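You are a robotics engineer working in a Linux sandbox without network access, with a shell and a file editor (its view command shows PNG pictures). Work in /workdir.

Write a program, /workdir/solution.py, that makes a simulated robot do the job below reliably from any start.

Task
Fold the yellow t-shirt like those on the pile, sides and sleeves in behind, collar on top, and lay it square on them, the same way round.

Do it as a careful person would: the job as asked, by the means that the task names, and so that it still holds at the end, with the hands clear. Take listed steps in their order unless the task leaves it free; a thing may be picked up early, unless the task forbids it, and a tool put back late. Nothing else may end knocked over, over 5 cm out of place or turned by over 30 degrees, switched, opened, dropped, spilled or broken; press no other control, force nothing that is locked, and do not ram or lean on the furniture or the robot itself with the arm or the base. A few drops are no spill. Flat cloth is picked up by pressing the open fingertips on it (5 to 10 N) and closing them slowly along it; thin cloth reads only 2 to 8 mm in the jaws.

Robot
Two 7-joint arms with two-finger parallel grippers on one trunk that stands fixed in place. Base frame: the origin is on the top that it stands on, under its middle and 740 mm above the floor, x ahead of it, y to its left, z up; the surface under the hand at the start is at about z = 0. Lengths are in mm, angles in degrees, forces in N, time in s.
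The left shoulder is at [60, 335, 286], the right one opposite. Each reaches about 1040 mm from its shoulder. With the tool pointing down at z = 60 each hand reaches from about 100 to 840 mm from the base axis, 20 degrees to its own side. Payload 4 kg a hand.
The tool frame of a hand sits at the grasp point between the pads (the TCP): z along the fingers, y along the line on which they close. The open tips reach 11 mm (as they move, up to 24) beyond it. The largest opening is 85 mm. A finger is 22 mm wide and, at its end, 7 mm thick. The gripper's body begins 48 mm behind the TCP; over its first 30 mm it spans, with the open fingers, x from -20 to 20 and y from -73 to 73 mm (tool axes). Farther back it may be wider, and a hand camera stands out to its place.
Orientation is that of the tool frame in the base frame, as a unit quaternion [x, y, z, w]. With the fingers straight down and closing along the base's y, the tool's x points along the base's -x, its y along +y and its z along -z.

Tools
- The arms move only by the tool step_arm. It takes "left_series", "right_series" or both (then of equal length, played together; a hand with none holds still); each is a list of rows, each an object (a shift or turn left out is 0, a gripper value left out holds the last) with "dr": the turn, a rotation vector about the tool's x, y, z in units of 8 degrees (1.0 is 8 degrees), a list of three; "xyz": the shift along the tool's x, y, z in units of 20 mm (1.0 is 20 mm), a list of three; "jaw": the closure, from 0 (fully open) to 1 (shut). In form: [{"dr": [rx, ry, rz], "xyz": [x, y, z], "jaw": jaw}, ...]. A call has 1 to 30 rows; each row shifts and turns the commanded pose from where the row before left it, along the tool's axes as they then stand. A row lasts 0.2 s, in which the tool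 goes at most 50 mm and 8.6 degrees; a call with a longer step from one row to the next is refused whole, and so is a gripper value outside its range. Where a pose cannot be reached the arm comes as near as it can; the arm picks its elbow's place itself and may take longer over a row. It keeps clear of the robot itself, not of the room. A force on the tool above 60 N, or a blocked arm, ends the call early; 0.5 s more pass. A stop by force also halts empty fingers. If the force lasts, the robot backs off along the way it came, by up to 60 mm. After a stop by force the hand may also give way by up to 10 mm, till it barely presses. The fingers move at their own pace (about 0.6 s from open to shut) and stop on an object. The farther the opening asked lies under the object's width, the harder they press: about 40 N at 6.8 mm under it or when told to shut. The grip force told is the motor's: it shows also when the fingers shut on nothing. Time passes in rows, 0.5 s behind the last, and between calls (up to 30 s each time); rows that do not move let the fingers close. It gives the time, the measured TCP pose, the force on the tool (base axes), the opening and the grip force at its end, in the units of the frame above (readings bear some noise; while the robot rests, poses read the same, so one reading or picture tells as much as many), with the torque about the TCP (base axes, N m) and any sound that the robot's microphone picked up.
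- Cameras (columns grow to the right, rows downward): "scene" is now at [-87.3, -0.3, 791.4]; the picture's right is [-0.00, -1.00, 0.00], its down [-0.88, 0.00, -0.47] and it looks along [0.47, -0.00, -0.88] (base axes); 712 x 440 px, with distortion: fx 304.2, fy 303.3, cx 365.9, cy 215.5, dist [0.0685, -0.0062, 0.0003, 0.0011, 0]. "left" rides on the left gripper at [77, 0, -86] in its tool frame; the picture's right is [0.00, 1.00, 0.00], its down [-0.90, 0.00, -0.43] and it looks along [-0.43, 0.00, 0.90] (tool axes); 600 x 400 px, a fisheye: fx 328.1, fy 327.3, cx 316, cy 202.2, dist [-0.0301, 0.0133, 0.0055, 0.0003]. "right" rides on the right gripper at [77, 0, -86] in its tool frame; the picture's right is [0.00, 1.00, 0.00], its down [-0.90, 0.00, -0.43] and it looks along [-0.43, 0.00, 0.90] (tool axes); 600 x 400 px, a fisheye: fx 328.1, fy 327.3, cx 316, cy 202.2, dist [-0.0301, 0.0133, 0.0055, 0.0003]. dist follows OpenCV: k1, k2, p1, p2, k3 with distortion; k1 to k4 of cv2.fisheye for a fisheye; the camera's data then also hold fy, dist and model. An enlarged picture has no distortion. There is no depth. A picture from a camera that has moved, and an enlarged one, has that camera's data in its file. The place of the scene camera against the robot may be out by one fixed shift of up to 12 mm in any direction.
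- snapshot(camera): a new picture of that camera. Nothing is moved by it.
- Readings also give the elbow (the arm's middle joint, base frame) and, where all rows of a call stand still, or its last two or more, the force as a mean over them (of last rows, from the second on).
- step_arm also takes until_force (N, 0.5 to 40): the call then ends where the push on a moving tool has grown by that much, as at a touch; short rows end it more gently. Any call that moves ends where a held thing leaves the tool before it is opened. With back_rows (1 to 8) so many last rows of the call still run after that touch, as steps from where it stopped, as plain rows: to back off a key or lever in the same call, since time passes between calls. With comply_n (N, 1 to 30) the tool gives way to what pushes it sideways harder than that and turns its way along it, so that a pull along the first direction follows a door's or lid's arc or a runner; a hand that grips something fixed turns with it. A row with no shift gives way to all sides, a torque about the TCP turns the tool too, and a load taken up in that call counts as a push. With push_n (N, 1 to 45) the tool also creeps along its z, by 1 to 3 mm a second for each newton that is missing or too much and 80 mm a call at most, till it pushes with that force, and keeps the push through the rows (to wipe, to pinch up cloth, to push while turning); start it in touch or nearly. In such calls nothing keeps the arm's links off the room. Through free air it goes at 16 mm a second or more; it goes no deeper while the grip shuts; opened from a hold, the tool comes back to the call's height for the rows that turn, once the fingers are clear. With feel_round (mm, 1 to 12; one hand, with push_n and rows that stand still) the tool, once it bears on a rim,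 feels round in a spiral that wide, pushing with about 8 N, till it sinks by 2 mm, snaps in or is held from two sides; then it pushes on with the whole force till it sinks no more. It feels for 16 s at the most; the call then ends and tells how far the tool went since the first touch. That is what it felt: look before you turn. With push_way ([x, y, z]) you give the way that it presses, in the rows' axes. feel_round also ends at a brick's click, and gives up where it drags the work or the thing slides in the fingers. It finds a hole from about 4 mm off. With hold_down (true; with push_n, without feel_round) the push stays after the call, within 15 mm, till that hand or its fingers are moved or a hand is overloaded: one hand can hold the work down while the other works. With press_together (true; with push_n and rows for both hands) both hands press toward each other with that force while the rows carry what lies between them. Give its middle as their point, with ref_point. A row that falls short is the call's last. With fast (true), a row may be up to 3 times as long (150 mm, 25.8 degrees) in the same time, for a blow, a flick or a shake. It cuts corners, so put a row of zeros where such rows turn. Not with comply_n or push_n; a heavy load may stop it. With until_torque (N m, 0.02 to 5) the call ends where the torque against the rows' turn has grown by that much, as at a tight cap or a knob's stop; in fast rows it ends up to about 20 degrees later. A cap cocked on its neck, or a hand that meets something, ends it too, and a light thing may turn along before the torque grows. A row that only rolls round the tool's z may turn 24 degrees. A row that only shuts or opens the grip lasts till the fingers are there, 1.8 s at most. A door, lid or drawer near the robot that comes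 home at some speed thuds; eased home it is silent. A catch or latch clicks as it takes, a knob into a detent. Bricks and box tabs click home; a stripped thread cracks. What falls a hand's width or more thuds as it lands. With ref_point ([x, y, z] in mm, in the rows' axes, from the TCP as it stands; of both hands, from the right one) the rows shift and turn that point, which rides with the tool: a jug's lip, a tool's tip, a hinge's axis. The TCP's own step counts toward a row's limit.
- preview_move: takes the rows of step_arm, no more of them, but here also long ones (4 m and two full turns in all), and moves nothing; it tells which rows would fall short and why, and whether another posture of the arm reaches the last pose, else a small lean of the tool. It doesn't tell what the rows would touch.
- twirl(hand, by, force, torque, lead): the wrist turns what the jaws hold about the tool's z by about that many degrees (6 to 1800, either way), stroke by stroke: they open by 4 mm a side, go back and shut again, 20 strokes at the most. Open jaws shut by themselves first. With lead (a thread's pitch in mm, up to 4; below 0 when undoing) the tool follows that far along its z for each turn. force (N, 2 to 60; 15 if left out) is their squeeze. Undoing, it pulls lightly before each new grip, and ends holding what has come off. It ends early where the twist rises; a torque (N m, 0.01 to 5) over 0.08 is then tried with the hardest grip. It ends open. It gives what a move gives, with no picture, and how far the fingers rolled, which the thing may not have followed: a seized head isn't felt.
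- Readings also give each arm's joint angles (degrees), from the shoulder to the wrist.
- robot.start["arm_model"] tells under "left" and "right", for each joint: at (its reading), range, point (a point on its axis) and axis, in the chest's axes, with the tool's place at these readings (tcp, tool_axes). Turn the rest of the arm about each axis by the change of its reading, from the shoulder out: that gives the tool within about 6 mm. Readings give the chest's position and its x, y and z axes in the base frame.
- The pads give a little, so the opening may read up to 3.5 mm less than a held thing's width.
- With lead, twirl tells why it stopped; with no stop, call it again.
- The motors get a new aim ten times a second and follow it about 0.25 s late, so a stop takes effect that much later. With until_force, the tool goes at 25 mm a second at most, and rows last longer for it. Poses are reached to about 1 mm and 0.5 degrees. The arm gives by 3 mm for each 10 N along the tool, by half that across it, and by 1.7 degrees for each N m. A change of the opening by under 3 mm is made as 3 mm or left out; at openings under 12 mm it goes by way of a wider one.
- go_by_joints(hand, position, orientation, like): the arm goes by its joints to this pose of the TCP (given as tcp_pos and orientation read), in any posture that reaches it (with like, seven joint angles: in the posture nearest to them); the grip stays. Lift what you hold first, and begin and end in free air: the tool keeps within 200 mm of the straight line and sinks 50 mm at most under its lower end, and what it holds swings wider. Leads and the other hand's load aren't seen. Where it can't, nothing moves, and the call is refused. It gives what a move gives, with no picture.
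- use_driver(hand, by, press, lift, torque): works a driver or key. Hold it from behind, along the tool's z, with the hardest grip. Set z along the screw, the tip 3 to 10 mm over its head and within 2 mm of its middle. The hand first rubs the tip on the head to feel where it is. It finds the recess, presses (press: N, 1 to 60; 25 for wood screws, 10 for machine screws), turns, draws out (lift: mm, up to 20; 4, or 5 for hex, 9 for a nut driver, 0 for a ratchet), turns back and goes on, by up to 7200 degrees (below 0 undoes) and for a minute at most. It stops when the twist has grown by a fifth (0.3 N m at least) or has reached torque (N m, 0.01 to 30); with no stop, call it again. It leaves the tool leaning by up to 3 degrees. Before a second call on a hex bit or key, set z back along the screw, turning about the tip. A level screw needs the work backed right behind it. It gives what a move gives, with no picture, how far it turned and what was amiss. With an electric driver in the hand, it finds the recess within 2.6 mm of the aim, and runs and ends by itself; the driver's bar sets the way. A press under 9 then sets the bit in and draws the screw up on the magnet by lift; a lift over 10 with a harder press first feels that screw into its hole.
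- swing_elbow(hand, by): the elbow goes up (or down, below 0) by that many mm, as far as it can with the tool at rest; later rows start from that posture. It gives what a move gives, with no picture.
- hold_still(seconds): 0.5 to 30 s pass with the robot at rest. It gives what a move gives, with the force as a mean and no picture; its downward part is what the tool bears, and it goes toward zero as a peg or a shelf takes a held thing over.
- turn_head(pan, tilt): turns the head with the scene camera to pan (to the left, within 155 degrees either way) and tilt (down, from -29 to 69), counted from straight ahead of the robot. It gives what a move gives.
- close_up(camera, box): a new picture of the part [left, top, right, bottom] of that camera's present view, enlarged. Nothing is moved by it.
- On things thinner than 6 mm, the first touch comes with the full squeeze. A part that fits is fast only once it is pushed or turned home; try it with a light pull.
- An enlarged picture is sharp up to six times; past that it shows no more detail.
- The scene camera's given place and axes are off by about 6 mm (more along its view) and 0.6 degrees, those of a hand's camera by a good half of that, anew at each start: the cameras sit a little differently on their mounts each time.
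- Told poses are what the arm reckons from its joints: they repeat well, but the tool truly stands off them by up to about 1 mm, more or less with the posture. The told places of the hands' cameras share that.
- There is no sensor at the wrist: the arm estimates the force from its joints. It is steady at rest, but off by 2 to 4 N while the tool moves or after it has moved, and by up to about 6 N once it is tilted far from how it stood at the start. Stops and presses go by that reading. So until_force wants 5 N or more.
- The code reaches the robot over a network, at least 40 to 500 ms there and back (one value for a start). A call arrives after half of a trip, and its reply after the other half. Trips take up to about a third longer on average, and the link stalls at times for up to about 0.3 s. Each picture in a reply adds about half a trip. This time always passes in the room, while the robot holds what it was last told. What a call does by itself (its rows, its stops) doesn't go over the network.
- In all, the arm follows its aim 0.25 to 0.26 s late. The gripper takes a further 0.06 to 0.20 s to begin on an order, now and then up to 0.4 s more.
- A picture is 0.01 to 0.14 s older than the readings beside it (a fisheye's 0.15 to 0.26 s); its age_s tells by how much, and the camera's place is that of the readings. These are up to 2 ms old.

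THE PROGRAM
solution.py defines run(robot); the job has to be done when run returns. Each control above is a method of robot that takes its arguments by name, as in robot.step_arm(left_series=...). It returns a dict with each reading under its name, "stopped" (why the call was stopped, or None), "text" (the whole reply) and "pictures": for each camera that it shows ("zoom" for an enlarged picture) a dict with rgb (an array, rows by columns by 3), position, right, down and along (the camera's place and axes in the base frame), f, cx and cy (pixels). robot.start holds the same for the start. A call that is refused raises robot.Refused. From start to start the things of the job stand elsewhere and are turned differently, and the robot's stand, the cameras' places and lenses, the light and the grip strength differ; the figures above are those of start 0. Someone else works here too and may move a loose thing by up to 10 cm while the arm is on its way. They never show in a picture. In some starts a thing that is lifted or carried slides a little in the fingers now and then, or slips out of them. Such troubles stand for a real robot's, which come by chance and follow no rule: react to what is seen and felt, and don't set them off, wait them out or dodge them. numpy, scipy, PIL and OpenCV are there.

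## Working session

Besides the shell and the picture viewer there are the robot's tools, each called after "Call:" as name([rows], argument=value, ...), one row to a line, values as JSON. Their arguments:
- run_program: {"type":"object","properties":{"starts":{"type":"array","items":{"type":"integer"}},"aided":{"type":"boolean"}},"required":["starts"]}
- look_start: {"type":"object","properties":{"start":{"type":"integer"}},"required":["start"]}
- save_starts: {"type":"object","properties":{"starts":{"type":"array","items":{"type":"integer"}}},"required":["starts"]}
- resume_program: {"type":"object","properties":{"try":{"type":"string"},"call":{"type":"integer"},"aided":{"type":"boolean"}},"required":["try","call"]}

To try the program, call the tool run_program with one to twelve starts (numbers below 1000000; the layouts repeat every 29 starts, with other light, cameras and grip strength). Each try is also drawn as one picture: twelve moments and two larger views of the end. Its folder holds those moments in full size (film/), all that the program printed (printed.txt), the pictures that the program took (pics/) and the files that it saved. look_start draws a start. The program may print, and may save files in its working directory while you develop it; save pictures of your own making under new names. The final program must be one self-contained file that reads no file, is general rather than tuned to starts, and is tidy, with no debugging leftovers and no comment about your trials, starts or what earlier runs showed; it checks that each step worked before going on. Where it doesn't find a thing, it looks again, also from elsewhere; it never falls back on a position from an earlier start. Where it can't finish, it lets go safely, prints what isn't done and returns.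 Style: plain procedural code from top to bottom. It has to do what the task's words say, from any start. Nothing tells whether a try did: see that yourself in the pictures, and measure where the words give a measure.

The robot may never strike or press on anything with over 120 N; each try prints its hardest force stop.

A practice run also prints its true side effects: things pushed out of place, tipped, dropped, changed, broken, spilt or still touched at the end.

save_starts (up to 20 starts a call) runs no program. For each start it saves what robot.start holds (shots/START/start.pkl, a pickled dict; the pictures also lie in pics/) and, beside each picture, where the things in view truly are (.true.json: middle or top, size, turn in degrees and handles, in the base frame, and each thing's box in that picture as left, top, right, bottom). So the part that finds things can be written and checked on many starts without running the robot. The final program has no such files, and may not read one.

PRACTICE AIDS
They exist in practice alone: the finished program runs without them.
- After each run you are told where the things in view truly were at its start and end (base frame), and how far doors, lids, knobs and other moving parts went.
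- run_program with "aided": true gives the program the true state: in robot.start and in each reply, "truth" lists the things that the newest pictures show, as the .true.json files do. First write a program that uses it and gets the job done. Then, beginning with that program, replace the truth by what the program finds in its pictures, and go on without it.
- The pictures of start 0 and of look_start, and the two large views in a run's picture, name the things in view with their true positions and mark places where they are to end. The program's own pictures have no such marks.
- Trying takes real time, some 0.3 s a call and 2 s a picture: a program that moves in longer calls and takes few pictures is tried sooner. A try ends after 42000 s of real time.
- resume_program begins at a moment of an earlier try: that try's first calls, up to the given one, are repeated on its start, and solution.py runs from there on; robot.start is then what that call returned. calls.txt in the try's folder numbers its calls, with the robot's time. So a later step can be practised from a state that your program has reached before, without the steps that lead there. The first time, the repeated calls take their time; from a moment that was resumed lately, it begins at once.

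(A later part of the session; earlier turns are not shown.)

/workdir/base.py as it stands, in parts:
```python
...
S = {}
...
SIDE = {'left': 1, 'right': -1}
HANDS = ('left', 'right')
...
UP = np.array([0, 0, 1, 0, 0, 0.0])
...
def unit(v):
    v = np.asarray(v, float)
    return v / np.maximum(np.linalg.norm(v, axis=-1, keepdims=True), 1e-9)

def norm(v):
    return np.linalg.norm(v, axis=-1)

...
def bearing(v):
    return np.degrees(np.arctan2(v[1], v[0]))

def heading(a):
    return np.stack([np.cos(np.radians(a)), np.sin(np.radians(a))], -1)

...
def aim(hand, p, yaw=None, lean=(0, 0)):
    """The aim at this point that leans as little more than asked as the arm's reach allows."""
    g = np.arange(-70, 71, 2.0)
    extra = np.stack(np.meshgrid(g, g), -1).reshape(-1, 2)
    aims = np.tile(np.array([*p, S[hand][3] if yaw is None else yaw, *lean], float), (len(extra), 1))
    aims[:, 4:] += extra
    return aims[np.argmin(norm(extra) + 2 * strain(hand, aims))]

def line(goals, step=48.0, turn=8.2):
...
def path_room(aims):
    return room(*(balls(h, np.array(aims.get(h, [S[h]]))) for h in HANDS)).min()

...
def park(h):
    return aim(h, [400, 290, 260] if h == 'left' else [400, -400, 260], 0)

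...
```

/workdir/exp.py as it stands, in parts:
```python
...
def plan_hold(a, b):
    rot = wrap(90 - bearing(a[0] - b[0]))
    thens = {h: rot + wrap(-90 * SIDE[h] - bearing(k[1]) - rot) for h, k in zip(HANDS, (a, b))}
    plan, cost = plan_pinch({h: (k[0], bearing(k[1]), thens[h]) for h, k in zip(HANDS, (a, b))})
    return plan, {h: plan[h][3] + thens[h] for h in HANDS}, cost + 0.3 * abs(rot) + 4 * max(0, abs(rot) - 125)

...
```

```bash
cd /workdir; cat exp.py vis.py; head -c 1500 starts.py; cat fake.py mont.py tools.py
```

```text
def hanging():
    """Sag of the top edge between the hands, and whether the print faces the robot."""
    p = S['robot'].snapshot(camera='scene')['pictures']['scene']
    L, R = S['left'], S['right']
    Z, Y = np.meshgrid(np.arange(L[2] + 40, 0, -2.), np.arange(L[1] + 120, R[1] - 120, -2.), indexing='ij')
    uv = project(p, np.stack([Y * 0 + L[0], Y, Z], -1)).astype(np.float32)
    m = yellow(cv2.remap(p['rgb'], uv[..., 0], uv[..., 1], cv2.INTER_LINEAR))[:, 85:-85]
    return 2.0 * np.argmax(m, axis=0).max() - 40

def spread(yaws, D, yc, xe, z=480, gauge=False):
    L, R = S['left'], S['right']
    mid, d0, b0 = (L[:2] + R[:2]) / 2, norm(L[:2] - R[:2]), bearing(L[:2] - R[:2])
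    b0 = 90 + wrap(b0 - 90)
    edge = S['edge']
    def at(h, x, z, k=1.0):
        m = mid + (np.array([x, yc]) - mid) * k
        return aim(h, [*(m + SIDE[h] * heading(b0 + (90 - b0) * k) * (d0 + (D - d0) * k) / 2), z], S[h][3] + (yaws[h] - S[h][3]) * k)
    move(**{h: [at(h, 470, 130, 0), at(h, 470, 130 + (z - 130) * .45, .33), at(h, 470, 130 + (z - 130) * .8, .67), at(h, 470, z)] for h in HANDS})
    show('lifted')
    at = lambda h, x, z, k=0: aim(h, [x, yc + SIDE[h] * D / 2, z], yaws[h] + k * 35 * SIDE[h])
    for _ in range(5):
        sag = hanging()
        log('sag', sag, 'D', round(D))
        if sag < 22 or not gauge or D > 470: break
        D += min(60, 1.2 * (sag - 12))
        move(**{h: at(h, 470, z) for h in HANDS})
        show('wider')
    move(**{h: [at(h, edge + 70, z - 20), at(h, edge + 50, 150), at(h, edge - 80, 75, .3), at(h, xe + 50, 48, 1), at(h, xe, 38, 1)] for h in HANDS})
    show('laid')
    release(HANDS, drift=(-10, 0), then={h: clear(h) for h in HANDS})
    show('clear')

def plan_hold(a, b):
    rot = wrap(90 - bearing(a[0] - b[0]))
    thens = {h: rot + wrap(-90 * SIDE[h] - bearing(k[1]) - rot) for h, k in zip(HANDS, (a, b))}
    plan, cost = plan_pinch({h: (k[0], bearing(k[1]), thens[h]) for h, k in zip(HANDS, (a, b))})
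    return plan, {h: plan[h][3] + thens[h] for h in HANDS}, cost + 0.3 * abs(rot) + 4 * max(0, abs(rot) - 125)

def run(robot):
    begin(robot)
    n = which(robot)
    home()
    show('home')
    pts = look()
    px, py = S['tpile']['centre'][:2]
    S['edge'] = px + 215
    yc = max(10, py + 95 + 270)
    hull = cv2.convexHull(pts.astype(np.float32))[:, 0].astype(float)
    d = norm(hull[:, None] - hull)
    ends = sorted(hull[list(np.unravel_index(np.argmax(d), d.shape))], key=lambda q: -q[1])
    a, b = (corner(pts, t, 16) for t in ends)
    plan, yaws, cost = plan_hold(a, b)
    log('first', a, b, plan, cost)
    if not pinch(plan, gap=50, peek=True, lift=12): log('MISSED')
    spread(yaws, norm(a[0] - b[0]) + 25, yc, S['edge'] - 370, gauge=True)
    pts = look()
    edge = outline(S['mask'])
    K = np.array(S['truth']['own_corners'])[:, :2]
    out = [norm(edge - k).min() for k in K]
    log('exposure', np.round(out))
    spots = []
    for k in K:
        near = edge[norm(edge - k) < norm(edge - k).min() + 35]
        fill = [np.sum(norm(pts - q) < 30) + 12 * norm(q - k) for q in near[::2]]
        spots.append(corner(pts, near[::2][np.argmin(fill)], 16))
    best = None
    for a, b in ((0, 3), (2, 1), (1, 0)):
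        plan, yaws, cost = plan_hold(spots[a], spots[b])
        cost += 8 * sum(max(0, out[k] - 25) for k in (a, b)) + 150 * ((a, b) == (1, 0)) + 30 * sum(max(0, spots[k][0][0] - S['edge'] + 15) for k in (a, b))
        cost += 300 * sum(np.sort(norm(K - K[k]))[1] < 45 for k in (a, b))
        log('pair', a, b, round(cost))
        if best is None or cost < best[0]:
            best = cost, (a, b), plan, yaws
    cost, (a, b), plan, yaws = best
    log('chosen', a, b, plan, yaws)
    if cost > 500 or path_room({h: [plan[h]] for h in HANDS}) < 5:
        log('no room'); return
    if not pinch(plan, gap=50, peek=True, lift=12): log('MISSED')
    spread(yaws, 295 if (a, b) == (1, 0) else 305, yc, S['edge'] - 370)
    look()

def which(robot):
    p = np.array(robot.start['left_tcp_pos'] + robot.start['right_tcp_pos'])
    return int(np.argmin(norm(np.array(STARTS) - p)))

# One half of the flat shirt's outline: (across from the middle, along from the hem).
HEM, ARMPIT, CUFF, SLEEVE, SHOULDER, COLLAR = np.array([[157, 0], [160, 246], [200, 235], [254, 320], [144, 389], [54, 437.0]])
HALF = np.array([HEM, ARMPIT, CUFF, SLEEVE, SHOULDER, [69, 423], COLLAR, [25, 427]])
SHAPE = np.vstack([HALF, HALF[::-1] * [-1, 1]])

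def patch(p, centre, half, z=4.0):
    X, Y = np.meshgrid(centre[0] + half - np.arange(2. * half), centre[1] + half - np.arange(2. * half), indexing='ij')
    uv = project(p, np.stack([X, Y, X * 0 + z], -1)).astype(np.float32)
    return cv2.remap(p['rgb'], uv[..., 0], uv[..., 1], cv2.INTER_LINEAR)

def is_yellow(rgb):
    hue, sat, val = cv2.cvtColor(cv2.GaussianBlur(rgb, (0, 0), 1.0), cv2.COLOR_RGB2HSV).astype(int).transpose(2, 0, 1)
    return (hue >= 20) & (hue <= 36) & (sat > np.where((val > 225) & (hue > 22), 80, 140)) & (val > 40)

def register(p, scene, spot, z=4.0, reach=30, colour=is_yellow):
    """By how much the hand's camera sees the cloth round this spot shifted against the scene camera, and how well the two agree."""
    near = patch(p, spot, 90, z)
    g = np.arange(-90, 90)
    weight = np.exp(-(g[:, None] ** 2 + g ** 2) / (2 * 40.0 ** 2))
    weight *= cv2.erode((cv2.GaussianBlur(near, (0, 0), 1.5).max(2) > 60).astype(np.uint8), np.ones((7, 7), np.uint8))
    seen = ((2.0 * colour(near) - 1) * weight / weight.sum()).astype(np.float32)
    score = cv2.matchTemplate((2.0 * colour(patch(scene, spot, 90 + reach, z)) - 1).astype(np.float32), seen, cv2.TM_CCORR)
    g = np.arange(-reach, reach + 1)
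    i, j = np.unravel_index(np.argmax(score - 2e-5 * (g[:, None] ** 2 + g ** 2)), score.shape)
    return np.array([g[i], g[j]], float), score[i, j]
STARTS = [[437, 142, 314, 429, -166, 355], [505, 281, 269, 453, -80, 312], [539, 67, 295, 403, -220, 363], [419, 466, 343, 458, -34, 258], [456, 57, 365, 499, -320, 287], [436, 145, 356, 423, -180, 319], [426, 173, 352, 439, -136, 294], [541, 430, 255, 376, 18, 336], [424, 178, 321, 432, -156, 293], [367, 277, 355, 450, -96, 295], [433, 152, 308, 433, -155, 338], [463, 445, 333, 376, -10, 306], [463, 285, 314, 455, -64, 273], [432, 156, 356, 487, -241, 310], [426, 172, 344, 480, -254, 262], [435, 148, 301, 481, -252, 298], [431, 161, 339, 440, -135, 321], [430, 163, 321, 440, -134, 350], [450, 94, 310, 437, -324, 255], [483, 355, 356, 446, -111, 263], [431, 159, 265, 495, -225, 294], [467, 419, 325, 375, 28, 358], [481, 470, 291, 456, -58, 265], [495, 299, 339, 373, -50, 294], [496, 221, 300, 412, -204, 357], [467, 278, 265, 373, -45, 322], [456, 53, 366, 458, -293, 353], [487, 402, 292, 535, -95, 258], [385, 251, 312, 374, -37, 316]]
"""Dry run of solution.py's motion with a perfect kinematic stand-in (no cloth), to catch coding errors."""
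import pickle, sys, json, numpy as np, importlib, glob
from scipy.spatial.transform import Rotation as Rot
from tools import load
class Fake:
    class Refused(Exception): pass
    def __init__(s, n=0, zooms=None):
        s.start = pickle.load(open(f'shots/{n}/start.pkl','rb'))
        s.start['truth'] = json.load(open(f'shots/{n}/pics/000_scene.true.json'))['things']
        s.r = dict(s.start); s.z = zooms or []; s.k = 0
    def turn_head(s, **k): return dict(s.r)
    def hold_still(s, **k): return dict(s.r)
    def swing_elbow(s, **k): return dict(s.r)
    def go_by_joints(s, hand, position, orientation, like=None):
        s.r[hand+'_tcp_pos']=position; s.r[hand+'_orientation']=orientation; return dict(s.r)
    def snapshot(s, camera): return {'pictures': s.start['pictures']}
    def close_up(s, camera, box):
        if not s.z: return {'pictures': {'zoom': s.start['pictures']['scene']}}
        p = load(s.z[min(s.k, len(s.z)-1)]); s.k += 1
        return {'pictures': {'zoom': p}}
    def step_arm(s, left_series=None, right_series=None, fast=False, **k):
        json.dumps([left_series, right_series])
        if left_series and right_series: assert len(left_series)==len(right_series)
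        for h, rows in (('left', left_series), ('right', right_series)):
            if not rows: continue
            assert len(rows) <= 30
            p, r = np.array(s.r[h+'_tcp_pos'], float), Rot.from_quat(s.r[h+'_orientation'])
            for w in rows:
                d, a = np.array(w.get('xyz', [0,0,0]))*20, np.array(w.get('dr', [0,0,0]))*8
                m = 3 if fast else 1
                assert np.linalg.norm(d) <= 50*m and np.linalg.norm(a) <= 8.6*m, (d, a)
                p = p + r.apply(d); r = r*Rot.from_rotvec(np.radians(a))
                if 'jaw' in w: s.r[h+'_finger_gap'] = max(4, 85*(1-w['jaw']))
            s.r[h+'_tcp_pos'], s.r[h+'_orientation'] = p.tolist(), r.as_quat().tolist()
        s.r['t'] = round(s.r['t'] + .7 + .2*len(left_series or right_series), 1)
        return dict(s.r)
if __name__ == '__main__':
    import solution
    solution.run(Fake(int(sys.argv[1]), sorted(glob.glob(sys.argv[2])) if len(sys.argv) > 2 else None))
"""mont.py ncol width  run:kind:idx,idx ...   (idx into the sorted list of that kind; 'all')"""
import sys
from tools import *
n,w=int(sys.argv[1]),int(sys.argv[2]); ims=[]
for a in sys.argv[3:]:
    run,kind,idx=a.split(':')
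    for d in sorted(glob.glob('runs/'+run),key=lambda d:(d.split('_')[0],int(''.join(c for c in d.split('start')[1].split('_')[0] if c.isdigit()) or 0))):
        tv=kind.endswith('T'); k=kind.rstrip('T')
        fs=sorted(glob.glob(f'{d}/film/*.png')) if k=='film' else sorted(glob.glob(f'{d}/pics/*_{k}.png')) if k in('scene','zoom','left','right','*') else sorted(glob.glob(f'{d}/**/{k}*.*g',recursive=True))
        for i in (range(len(fs)) if idx=='all' else map(int,idx.split(','))):
            try: f=fs[i]
            except IndexError: continue
            im=top(load(f),z=5,x0=40,x1=600,y0=-500,y1=450,s=1) if tv else cv2.imread(f)
            im=cv2.resize(im,(w,int(im.shape[0]*w/im.shape[1])),interpolation=cv2.INTER_AREA)
            t=d[5:].replace('start','s')+' '+os.path.basename(f)[:-4]
            cv2.putText(im,t,(4,im.shape[0]-6),0,.5,(0,0,0),3);cv2.putText(im,t,(4,im.shape[0]-6),0,.5,(255,255,255),1)
            ims.append(im)
cv2.imwrite('v/a.jpg',tile(ims,n),[1,88]); print(len(ims))
import numpy as np, cv2, json, pickle, glob, os
def project(p, P):
    d = np.asarray(P, float) - p['position']
    x, y, z = d @ np.asarray(p['right']), d @ np.asarray(p['down']), d @ np.asarray(p['along'])
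    z = np.maximum(z, 1e-3)
    x, y = x / z, y / z
    k = p.get('dist')
    if p.get('model') == 'fisheye':
        r = np.maximum(np.hypot(x, y), 1e-9); t = np.arctan(r)
        s = t * (1 + k[0]*t**2 + k[1]*t**4 + k[2]*t**6 + k[3]*t**8) / r
        x, y = x*s, y*s
    elif k is not None:
        r2 = np.minimum(x*x + y*y, 4); s = 1 + k[0]*r2 + k[1]*r2**2 + k[4]*r2**3
        x, y = x*s + 2*k[2]*x*y + k[3]*(r2+2*x*x), y*s + k[2]*(r2+2*y*y) + 2*k[3]*x*y
    return np.stack([p['cx'] + p['f']*x, p['cy'] + p.get('fy', p['f'])*y], -1)
def load(path):
    p = json.load(open(path.replace('.png', '.json')))
    p = {k: (np.array(v) if isinstance(v, list) else v) for k, v in p.items()}
    p['rgb'] = cv2.imread(path)[:, :, ::-1].copy()
    return p
def top(p, z=0, x0=-100, x1=700, y0=-700, y1=700, s=1.0, grid=True):
    X, Y = np.meshgrid(np.arange(x1, x0, -1/s), np.arange(y1, y0, -1/s), indexing='ij')
    uv = project(p, np.stack([X, Y, X*0+z], -1)).astype(np.float32)
    im = cv2.remap(p['rgb'], uv[..., 0], uv[..., 1], cv2.INTER_CUBIC)[:, :, ::-1].copy()
    if grid:
        for x in range(int(np.ceil(x0/100))*100, int(x1), 100):
            cv2.putText(im, str(x), (2, int((x1-x)*s)), 0, .4, (255,255,255), 1)
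            for y in range(int(np.ceil(y0/100))*100, int(y1), 100):
                cv2.drawMarker(im, (int((y1-y)*s), int((x1-x)*s)), (255,255,255), 0, 6)
        for y in range(int(np.ceil(y0/100))*100, int(y1), 100):
            cv2.putText(im, str(y), (int((y1-y)*s)-12, 12), 0, .4, (255,255,255), 1)
    return im
def tile(ims, n, size=None):
    if size: ims=[cv2.resize(i,size,interpolation=cv2.INTER_AREA) for i in ims]
    h=max(i.shape[0] for i in ims); w=max(i.shape[1] for i in ims)
    ims=[cv2.copyMakeBorder(i,0,h-i.shape[0],0,w-i.shape[1],0) for i in ims]
    while len(ims)%n: ims.append(ims[0]*0)
    return np.vstack([np.hstack(ims[k:k+n]) for k in range(0,len(ims),n)])
```

```bash
cd /workdir; ls runs | tail -30; python mont.py 4 480 '009*:zoomT:1'; cat runs/009*start0*/log.txt | cut -c1-260 | head -70
```

```text
007_start22
007_start3
007_start4
007_start5
007_start7
007_start9
008_start0
008_start1
008_start12
008_start15
008_start18
008_start2
008_start22
008_start3
008_start4
008_start5
008_start7
008_start9
009_start0
009_start1
009_start12
009_start15
009_start18
009_start2
009_start22
009_start3
009_start4
009_start5
009_start7
009_start9
12
     T {'own_corners': [[299.0, -13.0, 1.0], [329.0, -72.0, 1.0], [348.0, -110.0, 5.0], [255.0, 57.0, 1.0]], 'neck': [309.0, -135.0, 1.0], 'lies_open': 0.24, 'top_z': 73.0}
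[home] t=16.6 real=55 stop=
     left [400, 290, 260, 0, 0, 0] err [-0.1, 0.3, -0.3] F [-0.6, 0.0, 1.1] gap 85.2 0.1 elb [117, 327, 703] J [8, 8, 2, 107, 0, 65, -6]
     right [400, -400, 260, 0, 0, 0] err [0.5, -0.1, -0.2] F [-0.5, 0.4, -1.8] gap 85.2 0.0 elb [121, -346, 702] J [-10, 8, 3, 106, -1, 65, 13]
     T {'own_corners': [[299.0, -13.0, 1.0], [329.0, -72.0, 1.0], [348.0, -110.0, 5.0], [255.0, 57.0, 1.0]], 'neck': [309.0, -135.0, 1.0], 'lies_open': 0.24, 'top_z': 73.0}
     T {'own_corners': [[299.0, -13.0, 1.0], [329.0, -72.0, 1.0], [348.0, -110.0, 5.0], [255.0, 57.0, 1.0]], 'neck': [309.0, -135.0, 1.0], 'lies_open': 0.24, 'top_z': 73.0}
first (array([248.86170385,  74.5460379 ]), array([ 0.42885649, -0.90337263])) (array([ 340.08144787, -139.77476289]), array([-0.30740951,  0.95157732])) {'left': array([248.86170385,  74.5460379 ,  25.        , -64.60498797,
         0.        ,  -0.        ]), 'right': array([ 340.08144787, -139.77476289,   25.        ,  107.90318458,
         -0.        ,    0.        ])} 27.617688514656855
[pressed] t=22.4 real=144 stop=
     left [249, 75, 21, -65, 0, 0] err [-0.1, -0.2, 0.1] F [-0.2, -1.5, 1.6] gap 50.4 0.1 elb [229, 162, 632] J [46, 35, -10, 130, 20, 16, -8]
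     right [340, -140, 21, 108, 0, 0] err [-0.3, 0.3, 0.3] F [1.0, 1.6, -1.3] gap 50.4 0.0 elb [289, -236, 626] J [24, 36, -14, 126, 24, 20, 50]
     T {'own_corners': [[299.0, -13.0, 1.0], [329.0, -72.0, 1.0], [348.0, -110.0, 5.0], [255.0, 57.0, 1.0]], 'neck': [309.0, -135.0, 1.0], 'lies_open': 0.24, 'top_z': 73.0}
[pinched] t=25.4 real=457 stop=
     left [249, 75, 37, -65, 0, 0] err [-0.2, 0.3, 0.6] F [0.3, 0.5, -1.3] gap 4.4 40.0 elb [223, 178, 643] J [45, 32, -12, 130, 19, 19, -8]
     right [340, -140, 37, 108, 0, 0] err [0.0, 0.4, 0.7] F [1.6, -0.3, -1.3] gap 4.0 13.9 elb [277, -246, 636] J [22, 34, -16, 126, 23, 23, 51]
     T {'own_corners': [[299.0, -13.0, 1.0], [329.0, -72.0, 1.0], [348.0, -110.0, 6.0], [258.0, 55.0, 15.0]], 'neck': [327.0, -131.0, 14.0], 'lies_open': 0.21, 'top_z': 79.0}
[lifted] t=28.7 real=774 stop=
     left [470, 139, 480, -90, 4, -2] err [-0.2, 0.7, 0.6] F [-1.2, -0.3, -1.4] gap 4.4 40.1 elb [195, 303, 683] J [14, 19, -19, 52, 7, 105, 60]
     right [470, -119, 480, 90, 4, 4] err [-0.8, 0.6, 0.6] F [0.2, -1.0, -1.5] gap 4.0 13.9 elb [204, -304, 680] J [13, 21, -24, 51, 8, 105, 57]
     T {'own_corners': [[497.0, 180.0, 221.0], [465.0, -70.0, 130.0], [499.0, -111.0, 303.0], [471.0, 118.0, 460.0]], 'neck': [463.0, -98.0, 454.0], 'lies_open': 0.18, 'top_z': 502.0}
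sag 18.0 D 258
[laid] t=34.0 real=1084 stop=
     left [190, 139, 38, -55, -2, 4] err [-0.2, 0.6, 0.1] F [2.1, -0.2, 1.4] gap 4.4 40.1 elb [174, 167, 656] J [57, 28, 0, 142, 2, 14, -2]
     right [190, -119, 38, 55, 0, -2] err [0.2, -0.7, 0.4] F [0.5, 0.9, -1.2] gap 4.0 14.2 elb [168, -164, 657] J [58, 28, -1, 141, 7, 12, -10]
     T {'own_corners': [[460.0, 214.0, 4.0], [581.0, -52.0, -3.0], [376.0, -129.0, 1.0], [202.0, 123.0, 15.0]], 'neck': [202.0, -101.0, 11.0], 'lies_open': 0.72, 'top_z': 60.0}
[clear] t=38.2 real=1150 stop=
     left [400, 290, 260, -55, 0, 0] err [-0.2, -0.5, 0.5] F [-1.0, -0.6, 1.2] gap 50.0 0.1 elb [115, 312, 703] J [24, 8, 20, 108, -3, 65, 52]
     right [400, -400, 260, 55, 0, 0] err [0.7, 1.2, 0.8] F [0.4, -1.4, -0.3] gap 49.6 0.1 elb [126, -317, 701] J [16, 9, 32, 107, -5, 65, 73]
     T {'own_corners': [[460.0, 214.0, 4.0], [581.0, -52.0, -4.0], [376.0, -129.0, 1.0], [201.0, 130.0, 1.0]], 'neck': [202.0, -101.0, 2.0], 'lies_open': 0.74, 'top_z': 45.0}
     T {'own_corners': [[460.0, 214.0, 4.0], [581.0, -52.0, -4.0], [376.0, -129.0, 1.0], [201.0, 130.0, 1.0]], 'neck': [202.0, -101.0, 2.0], 'lies_open': 0.74, 'top_z': 45.0}
exposure [ 1. 16. 12. 15.]
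pair 0 3 43
pair 2 1 253
pair 1 0 648
chosen 0 3 {'left': array([ 456.77642514,  199.87669792,   25.        , -109.05486614,
         -0.        ,   -0.        ]), 'right': array([185.62818809, 146.03999925,  25.        , -48.37428578,
         0.        ,  -0.        ])} {'left': np.float64(-90.0), 'right': np.float64(90.0)}
[pressed] t=45.4 real=1193 stop=
     left [457, 200, 21, -109, 0, 0] err [0.3, 0.6, 1.4] F [0.3, -0.3, 1.5] gap 50.0 0.2 elb [312, 236, 609] J [22, 40, 5, 112, -7, 28, 98]
     right [186, 146, 21, -48, 0, 0] err [0.7, -0.5, 0.1] F [0.2, -1.0, 0.1] gap 49.6 0.1 elb [-4, 2, 536] J [102, 53, 45, 98, -48, 50, -84]
     T {'own_corners': [[459.0, 214.0, 5.0], [581.0, -52.0, -4.0], [376.0, -129.0, 1.0], [201.0, 130.0, 1.0]], 'neck': [202.0, -101.0, 2.0], 'lies_open': 0.74, 'top_z': 45.0}
[pinched] t=52.8 real=1481 stop=
     left [457, 200, 37, -109, 0, 0] err [-0.3, 0.1, 0.9] F [0.2, -0.3, 0.5] gap 4.0 11.7 elb [301, 237, 618] J [22, 38, 6, 112, -7, 31, 97]
     right [186, 146, 37, -48, 0, 0] err [0.2, 0.4, 0.2] F [-0.4, -0.2, -1.4] gap 4.0 40.1 elb [-6, -5, 545] J [103, 51, 46, 98, -46, 52, -86]
     T {'own_corners': [[464.0, 216.0, 27.0], [580.0, -43.0, -4.0], [376.0, -129.0, 1.0], [200.0, 131.0, 16.0]], 'neck': [199.0, -92.0, 2.0], 'lies_open': 0.71, 'top_z': 51.0}
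[lifted] t=57.3 real=1852 stop=
     left [470, 162, 480, -90, 4, -2] err [0.5, -0.4, 0.7] F [0.4, -1.7, -1.9] gap 4.0 11.6 elb [170, 274, 688] J [30, 17, 12, 55, -4, 105, 71]
     right [470, -142, 480, 90, 4, 2] err [0.3, 1.0, -0.7] F [-0.6, 1.9, -2.0] gap 4.0 39.9 elb [164, -223, 679] J [48, 20, 43, 54, -16, 106, 77]
     T {'own_corners': [[472.0, 179.0, 469.0], [475.0, 213.0, 206.0], [477.0, -73.0, 48.0], [473.0, -117.0, 458.0]], 'neck': [514.0, -146.0, 255.0], 'lies_open': 0.11, 'top_z': 493.0}
sag 22.0 D 305
[laid] t=62.6 real=2168 stop=
     left [190, 162, 38, -55, -6, 6] err [-0.4, 0.6, 0.2] F [1.3, -1.7, 1.4] gap 4.0 11.4 elb [158, 147, 652] J [63, 29, 17, 142, -26, 20, 32]
     right [190, -142, 38, 55, -4, -4] err [-0.1, -0.7, -0.2] F [1.5, 1.2, -0.2] gap 4.0 39.1 elb [99, -105, 639] J [82, 32, 38, 142, -50, 26, 55]
     T {'own_corners': [[180.0, 179.0, 29.0], [466.0, 219.0, 12.0], [569.0, -74.0, -51.0], [202.0, -126.0, 14.0]], 'neck': [408.0, -174.0, 2.0], 'lies_open': 0.81, 'top_z': 51.0}
[clear] t=67.2 real=2255 stop=
     left [400, 290, 260, -55, 0, 0] err [-0.1, 0.8, 0.6] F [-2.4, -0.8, 1.2] gap 50.4 0.0 elb [114, 281, 700] J [48, 9, 49, 108, -8, 66, 58]
     right [400, -400, 260, 55, 0, 0] err [0.5, 0.4, -0.2] F [1.7, 0.2, -0.7] gap 49.6 0.0 elb [151, -249, 689] J [46, 16, 73, 108, -17, 68, 87]
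     T {'own_corners': [[173.0, 178.0, 5.0], [467.0, 220.0, 12.0], [579.0, -75.0, -49.0], [192.0, -121.0, 1.0]], 'neck': [406.0, -174.0, 2.0], 'lies_open': 0.83, 'top_z': 30.0}
     T {'own_corners': [[173.0, 178.0, 5.0], [467.0, 220.0, 12.0], [579.0, -75.0, -49.0], [192.0, -121.0, 1.0]], 'neck': [406.0, -174.0, 2.0], 'lies_open': 0.83, 'top_z': 30.0}
```

View /workdir/v/a.jpg

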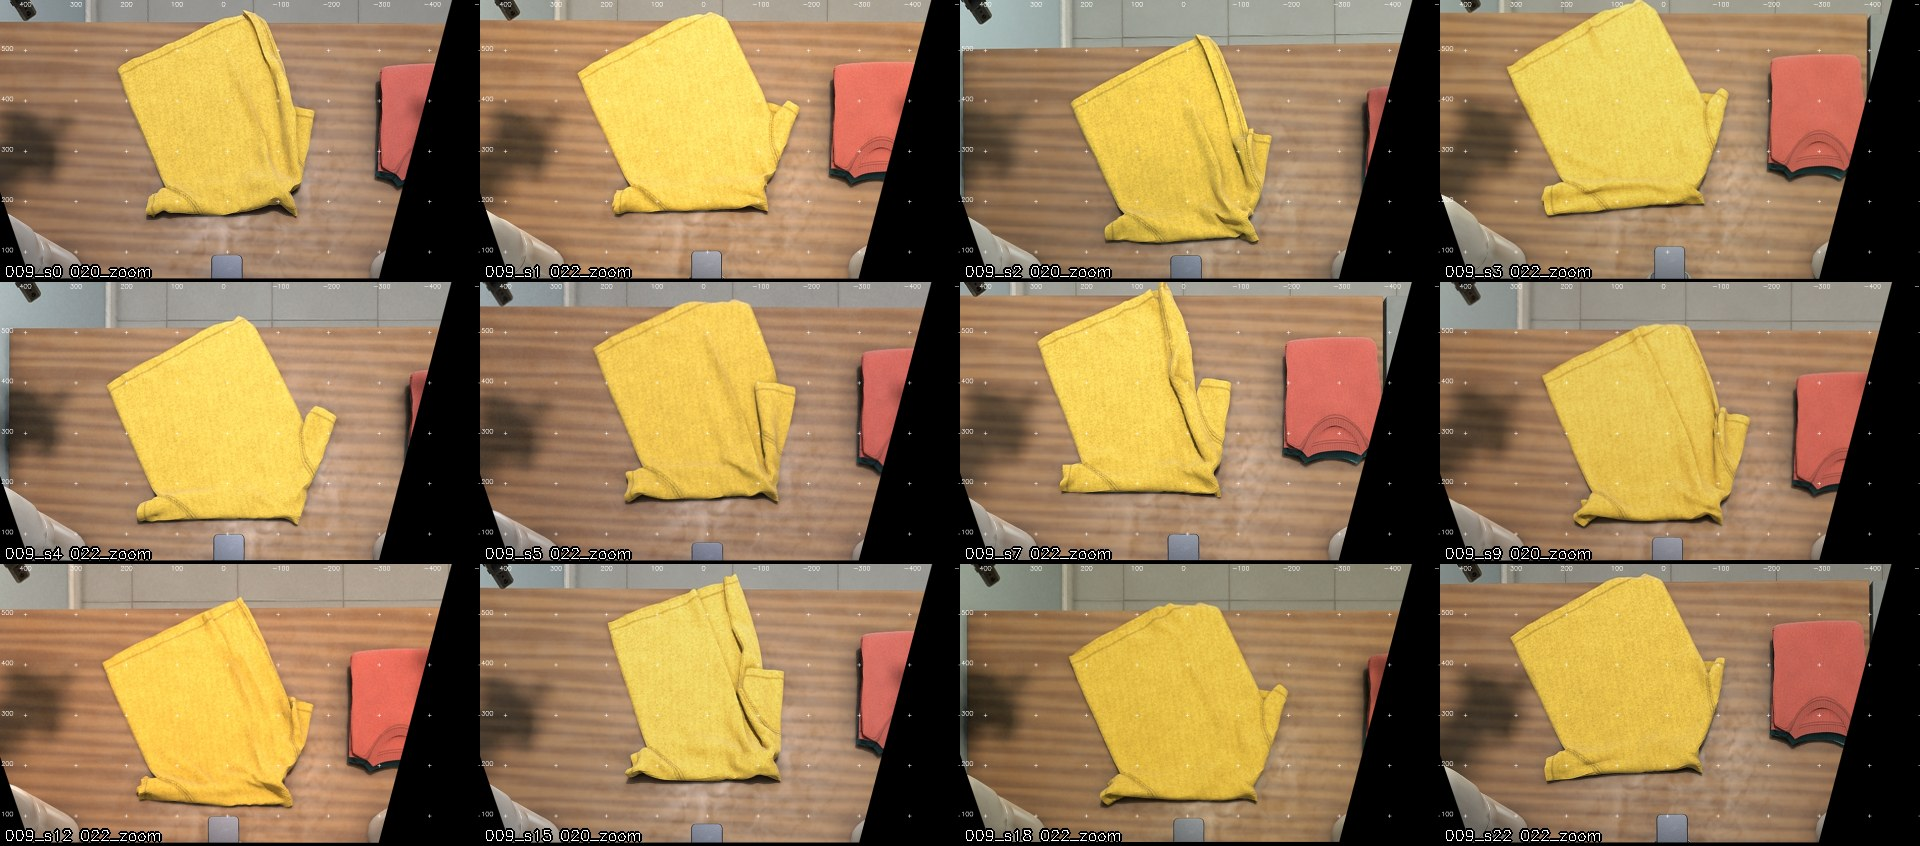

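```bash
cd /workdir; python mont.py 4 480 '009*:zoomT:2'; cp v/a.jpg v/b.jpg; ls runs/009_start0 runs/009_start0/pics runs/009_start0/film; cat runs/009_start0/calls.txt | cut -c1-150; python mont.py 4 480 '009_start0:film:all'
```

```text
12
runs/009_start0:
calls.txt
film
film.png
log.txt
pics
printed.txt
solution.py

runs/009_start0/film:
00_0s.png
01_9s.png
02_17s.png
03_17s.png
04_22s.png
05_29s.png
06_34s.png
07_44s.png
08_53s.png
09_57s.png
10_63s.png
11_67s.png

runs/009_start0/pics:
000_left.json
000_left.png
000_right.json
000_right.png
000_scene.json
000_scene.png
006_scene.json
006_scene.png
007_zoom.json
007_zoom.png
009_left.json
009_left.png
010_right.json
010_right.png
016_scene.json
016_scene.png
020_zoom.json
020_zoom.png
023_left.json
023_left.png
024_right.json
024_right.png
029_scene.json
029_scene.png
033_zoom.json
033_zoom.png
1 1.2 s turn_head
2 9.3 s go_by_joints
3 16.6 s go_by_joints
4 16.7 s snapshot
5 16.8 s close_up
6 20.7 s step_arm
7 20.8 s snapshot
8 20.9 s snapshot
9 22.4 s step_arm
10 25.4 s step_arm
11 28.7 s step_arm
12 28.8 s snapshot
13 34.0 s step_arm
14 38.2 s step_arm
15 38.3 s close_up
16 43.8 s step_arm
17 43.8 s snapshot
18 44.0 s snapshot
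19 45.4 s step_arm
20 52.8 s step_arm
21 57.3 s step_arm
22 57.4 s snapshot
23 62.6 s step_arm
24 67.2 s step_arm
25 67.3 s close_up
12
```

View /workdir/v/b.jpg

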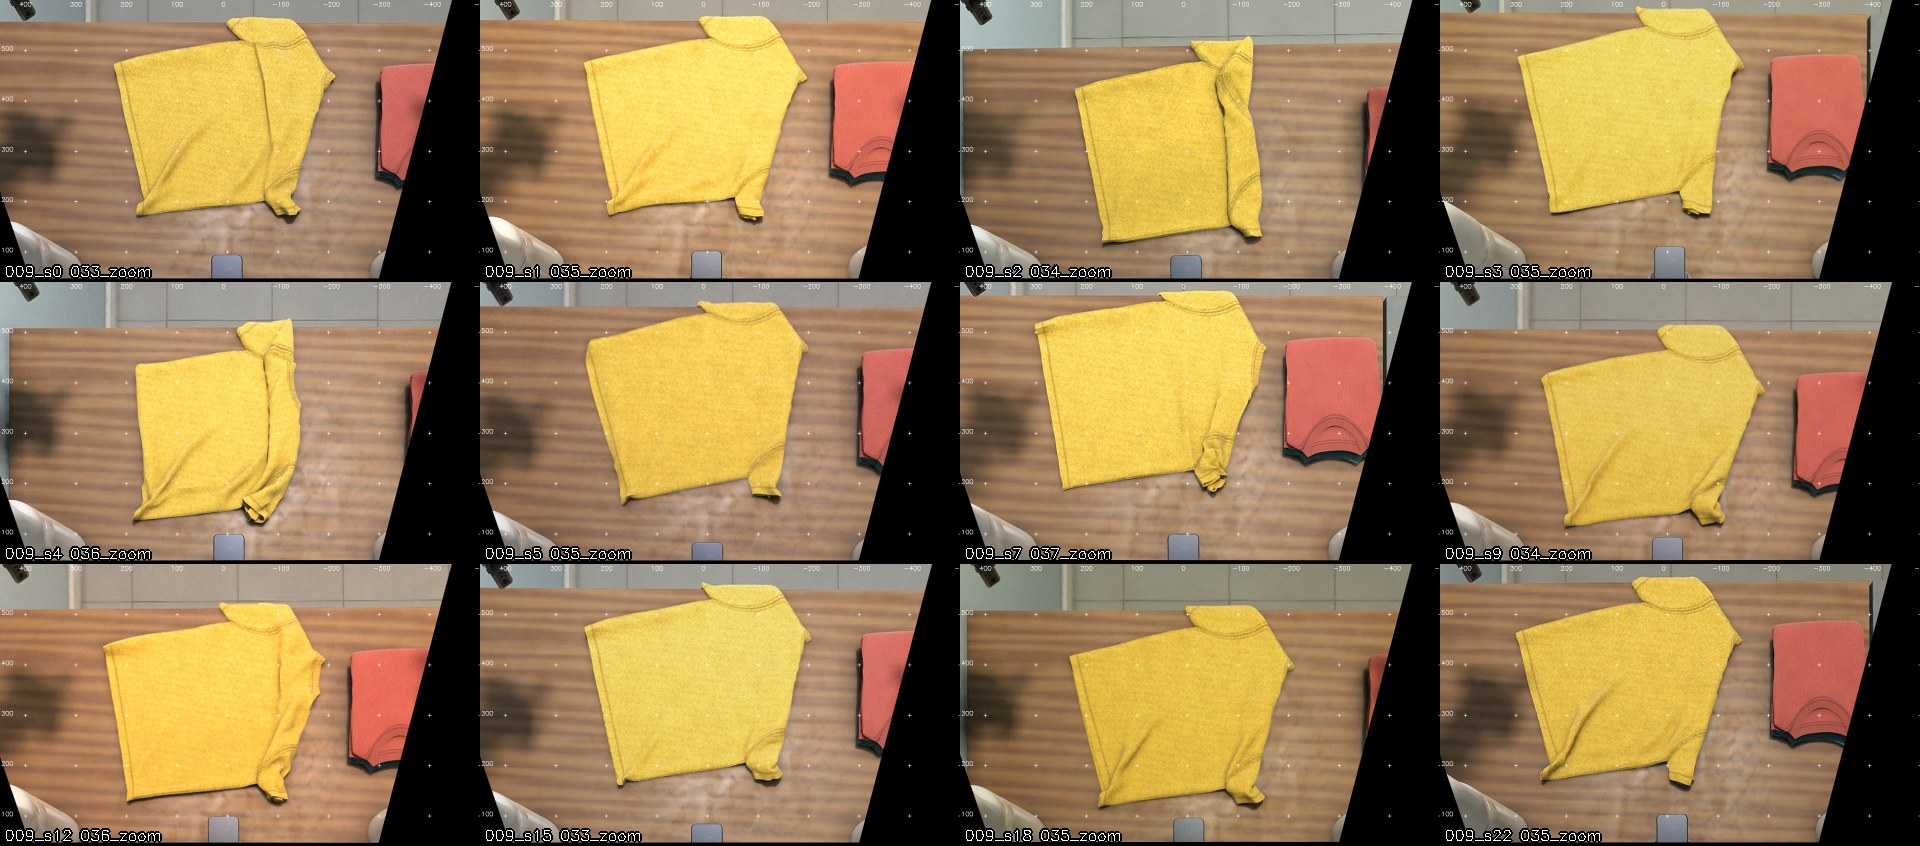

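View /workdir/v/a.jpg

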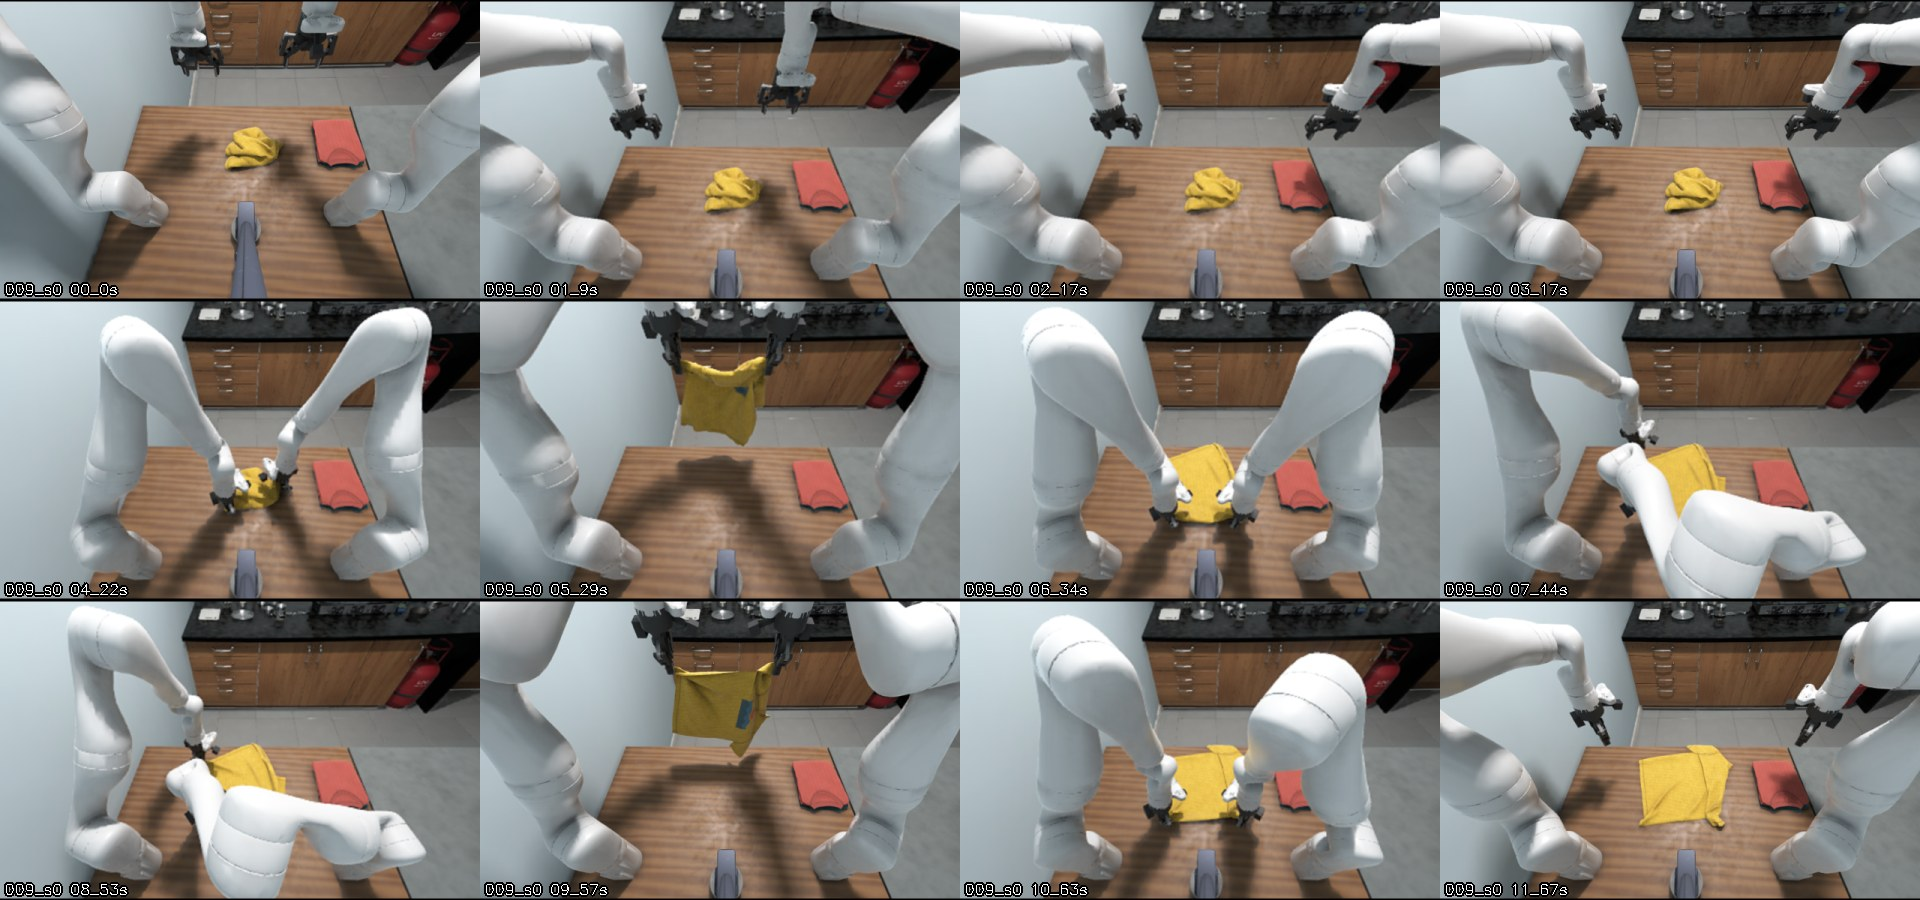

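```bash
cd /workdir; cat > t2.py <<'E'
exec(open('base.py').read()); exec(open('exp.py').read())
for h in HANDS: S[h]=park(h) if False else np.array([400,290,260,0,0,0.]) if h=='left' else np.array([400,-400,260,0,0,0.])
for b in (-65,-55,-45,-35,-20,0):
  print('bearing',b)
  for x1 in (400,440,480):
    row=[]
    for y1 in (-150,-100,-50,0,50,100):
        H1=np.array([x1,y1]); d=heading(b); H0=H1-d*315; n=heading(b-90)
        u1=unit(-d+n); u0=unit(d+n)
        plan,yaws,cost=plan_hold((H1+16*u1,u1),(H0+16*u0,u0))
        row.append('%4d/%3d'%(cost,path_room({h:[plan[h]] for h in HANDS})))
    print(x1,*row)
E
python t2.py
```

```text
bearing -65
400  287/ 25  260/ 21  250/ 27  239/ 23  242/ 31  252/ 29
440  287/ 22  259/ 23  250/ 25  239/ 23  242/ 34  252/ 28
480  290/ 27  266/ 20  250/ 23  239/ 24  250/ 32  259/ 22
bearing -55
400  208/ 22  188/ 23  185/ 26  185/ 39  185/ 60  188/ 65
440  218/ 24  205/ 25  188/ 26  185/ 38  185/ 61  193/ 52
480  229/ 26  213/ 30  188/ 22  185/ 32  185/ 58  193/ 50
bearing -45
400  131/ 27  131/ 35  131/ 47  131/ 62  131/ 77  147/ 68
440  137/ 27  131/ 27  131/ 39  131/ 53  131/ 72  131/ 87
480  148/ 22  137/ 25  131/ 30  131/ 45  131/ 63  131/ 85
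bearing -35
400   98/ 49   98/ 56   98/ 64   98/ 73   98/ 81   98/ 88
440   76/ 47   76/ 55   76/ 62   76/ 72   76/ 85   76/101
480   76/ 35   76/ 45   76/ 55   76/ 64   76/ 77   76/ 92
bearing -20
400  105/ 57   88/ 77   97/ 70   88/ 90   88/ 95   88/101
440   75/ 81   66/ 91   66/ 97   66/103   66/108   66/113
480   59/ 76   59/ 82   59/ 90   59/ 99   59/106   59/115
bearing 0
400  135/ 26  111/ 43   83/104   68/120   81/107   69/122
440  116/ 40   95/ 74   56/126   56/130   56/130   56/130
480   97/ 72   66/131   48/135   48/139   48/140   48/140
```

```bash
cd /workdir; cat > t2.py <<'E'
exec(open('base.py').read()); exec(open('exp.py').read())
np.set_printoptions(suppress=True,linewidth=200)
for b in (-65,-55,-45,-35):
  for x1,y1 in ((440,-100),(440,-40),(440,30),(480,30),(400,-40)):
        for h in HANDS: S[h]=np.array([400,290,260,0,0,0.]) if h=='left' else np.array([400,-400,260,0,0,0.])
        H1=np.array([x1,y1]); d=heading(b); H0=H1-d*315; n=heading(b-90)
        u1=unit(-d+n); u0=unit(d+n)
        plan,yaws,cost=plan_hold((H1+16*u1,u1),(H0+16*u0,u0))
        r0=path_room(line({h:[plan[h]+80*UP] for h in HANDS}))
        S.update(plan)
        L, R = S['left'], S['right']; D=295; yc=20; z=480
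        mid, d0, b0 = (L[:2] + R[:2]) / 2, norm(L[:2] - R[:2]), bearing(L[:2] - R[:2])
        def at(h, x, z, k=1.0):
            m = mid + (np.array([x, yc]) - mid) * k
            return aim(h, [*(m + SIDE[h] * heading(b0 + (90 - b0) * k) * (d0 + (D - d0) * k) / 2), z], S[h][3] + (yaws[h] - S[h][3]) * k, S[h][4:]*(1-k))
        g={h:[at(h,470,130+350*k,k) for k in np.linspace(0,1,6)] for h in HANDS}
        print(b,x1,y1,plan['left'].round(),plan['right'].round(),'approach',round(r0),'lift',[round(path_room({h:[g[h][i]] for h in HANDS})) for i in range(6)],np.round(list(yaws.values())))
E
python t2.py
```

```text
-65 440 -100 [425. -95.  25. -30.  -0.   0.] [301. 170.  25. -80.   3. -20.] approach -30 lift [4, -10, -1, 101, 156, 176] [ 80. 120.]
-65 440 -40 [425. -35.  25. -30.  -0.   0.] [301. 230.  25. -80.   2. -10.] approach -35 lift [16, 2, 13, 111, 158, 176] [ 80. 120.]
-65 440 30 [425.  35.  25. -30.  -0.   0.] [301. 300.  25. -80.  -1.   5.] approach -33 lift [5, 8, 31, 128, 161, 176] [ 80. 120.]
-65 480 30 [465.  35.  25. -30.  -0.   0.] [341. 300.  25. -80.  -1.   5.] approach -34 lift [7, -4, 24, 127, 161, 176] [ 80. 120.]
-65 400 -40 [385. -35.  25. -30.  -0.   0.] [261. 230.  25. -80.   2. -10.] approach -31 lift [17, 18, 24, 113, 158, 176] [ 80. 120.]
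-55 440 -100 [424. -97.  25. -20.  -0.   0.] [257. 142.  25. -80.   3. -20.] approach -5 lift [15, 13, 31, 112, 152, 170] [ 80. 110.]
-55 440 -40 [424. -37.  25. -20.  -0.   0.] [257. 202.  25. -80.   0.  -0.] approach -6 lift [3, 17, 59, 139, 156, 170] [ 80. 110.]
-55 440 30 [424.  33.  25. -20.  -0.   0.] [257. 272.  25. -80.   0.  -0.] approach -6 lift [26, 23, 46, 131, 156, 170] [ 80. 110.]
-55 480 30 [464.  33.  25. -20.  -0.   0.] [297. 272.  25. -80.   0.  -0.] approach -9 lift [21, 10, 39, 130, 156, 170] [ 80. 110.]
-55 400 -40 [384. -37.  25. -20.  -0.   0.] [217. 202.  25. -80.   0.  -0.] approach -2 lift [10, 30, 66, 141, 156, 170] [ 80. 110.]
-45 440 -100 [ 424. -100.   25.  -10.   -0.    0.] [217. 107.  25. -80.   0.  -0.] approach 20 lift [13, 40, 96, 155, 154, 166] [ 80. 100.]
-45 440 -40 [424. -40.  25. -10.  -0.   0.] [217. 167.  25. -80.   0.  -0.] approach 24 lift [26, 38, 85, 151, 154, 166] [ 80. 100.]
-45 440 30 [424.  30.  25. -10.  -0.   0.] [217. 237.  25. -80.   0.  -0.] approach 25 lift [41, 38, 72, 144, 154, 166] [ 80. 100.]
-45 480 30 [464.  30.  25. -10.  -0.   0.] [257. 237.  25. -80.   0.  -0.] approach 19 lift [34, 24, 65, 142, 154, 166] [ 80. 100.]
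-45 400 -40 [384. -40.  25. -10.  -0.   0.] [177. 167.  25. -80.   0.  -0.] approach 28 lift [38, 52, 92, 154, 154, 166] [ 80. 100.]
-35 440 -100 [ 424. -103.   25. -160.   -0.   -0.] [185.  65.  25. -80.   0.  -0.] approach 47 lift [43, 69, 121, 114, 107, 114] [-80.  90.]
-35 440 -40 [ 424.  -43.   25. -160.   -0.   -0.] [185. 125.  25. -80.   0.  -0.] approach 51 lift [48, 64, 112, 114, 107, 114] [-80.  90.]
-35 440 30 [ 424.   27.   25. -160.   -0.   -0.] [185. 195.  25. -80.   0.  -0.] approach 51 lift [58, 59, 98, 114, 107, 114] [-80.  90.]
-35 480 30 [ 464.   27.   25. -160.   -0.   -0.] [225. 195.  25. -80.   0.  -0.] approach 42 lift [46, 46, 91, 114, 107, 114] [-80.  90.]
-35 400 -40 [ 384.  -43.   25. -160.   -0.   -0.] [145. 125.  25. -70.  -5.  14.] approach 53 lift [61, 96, 117, 114, 111, 116] [-80. 100.]
```

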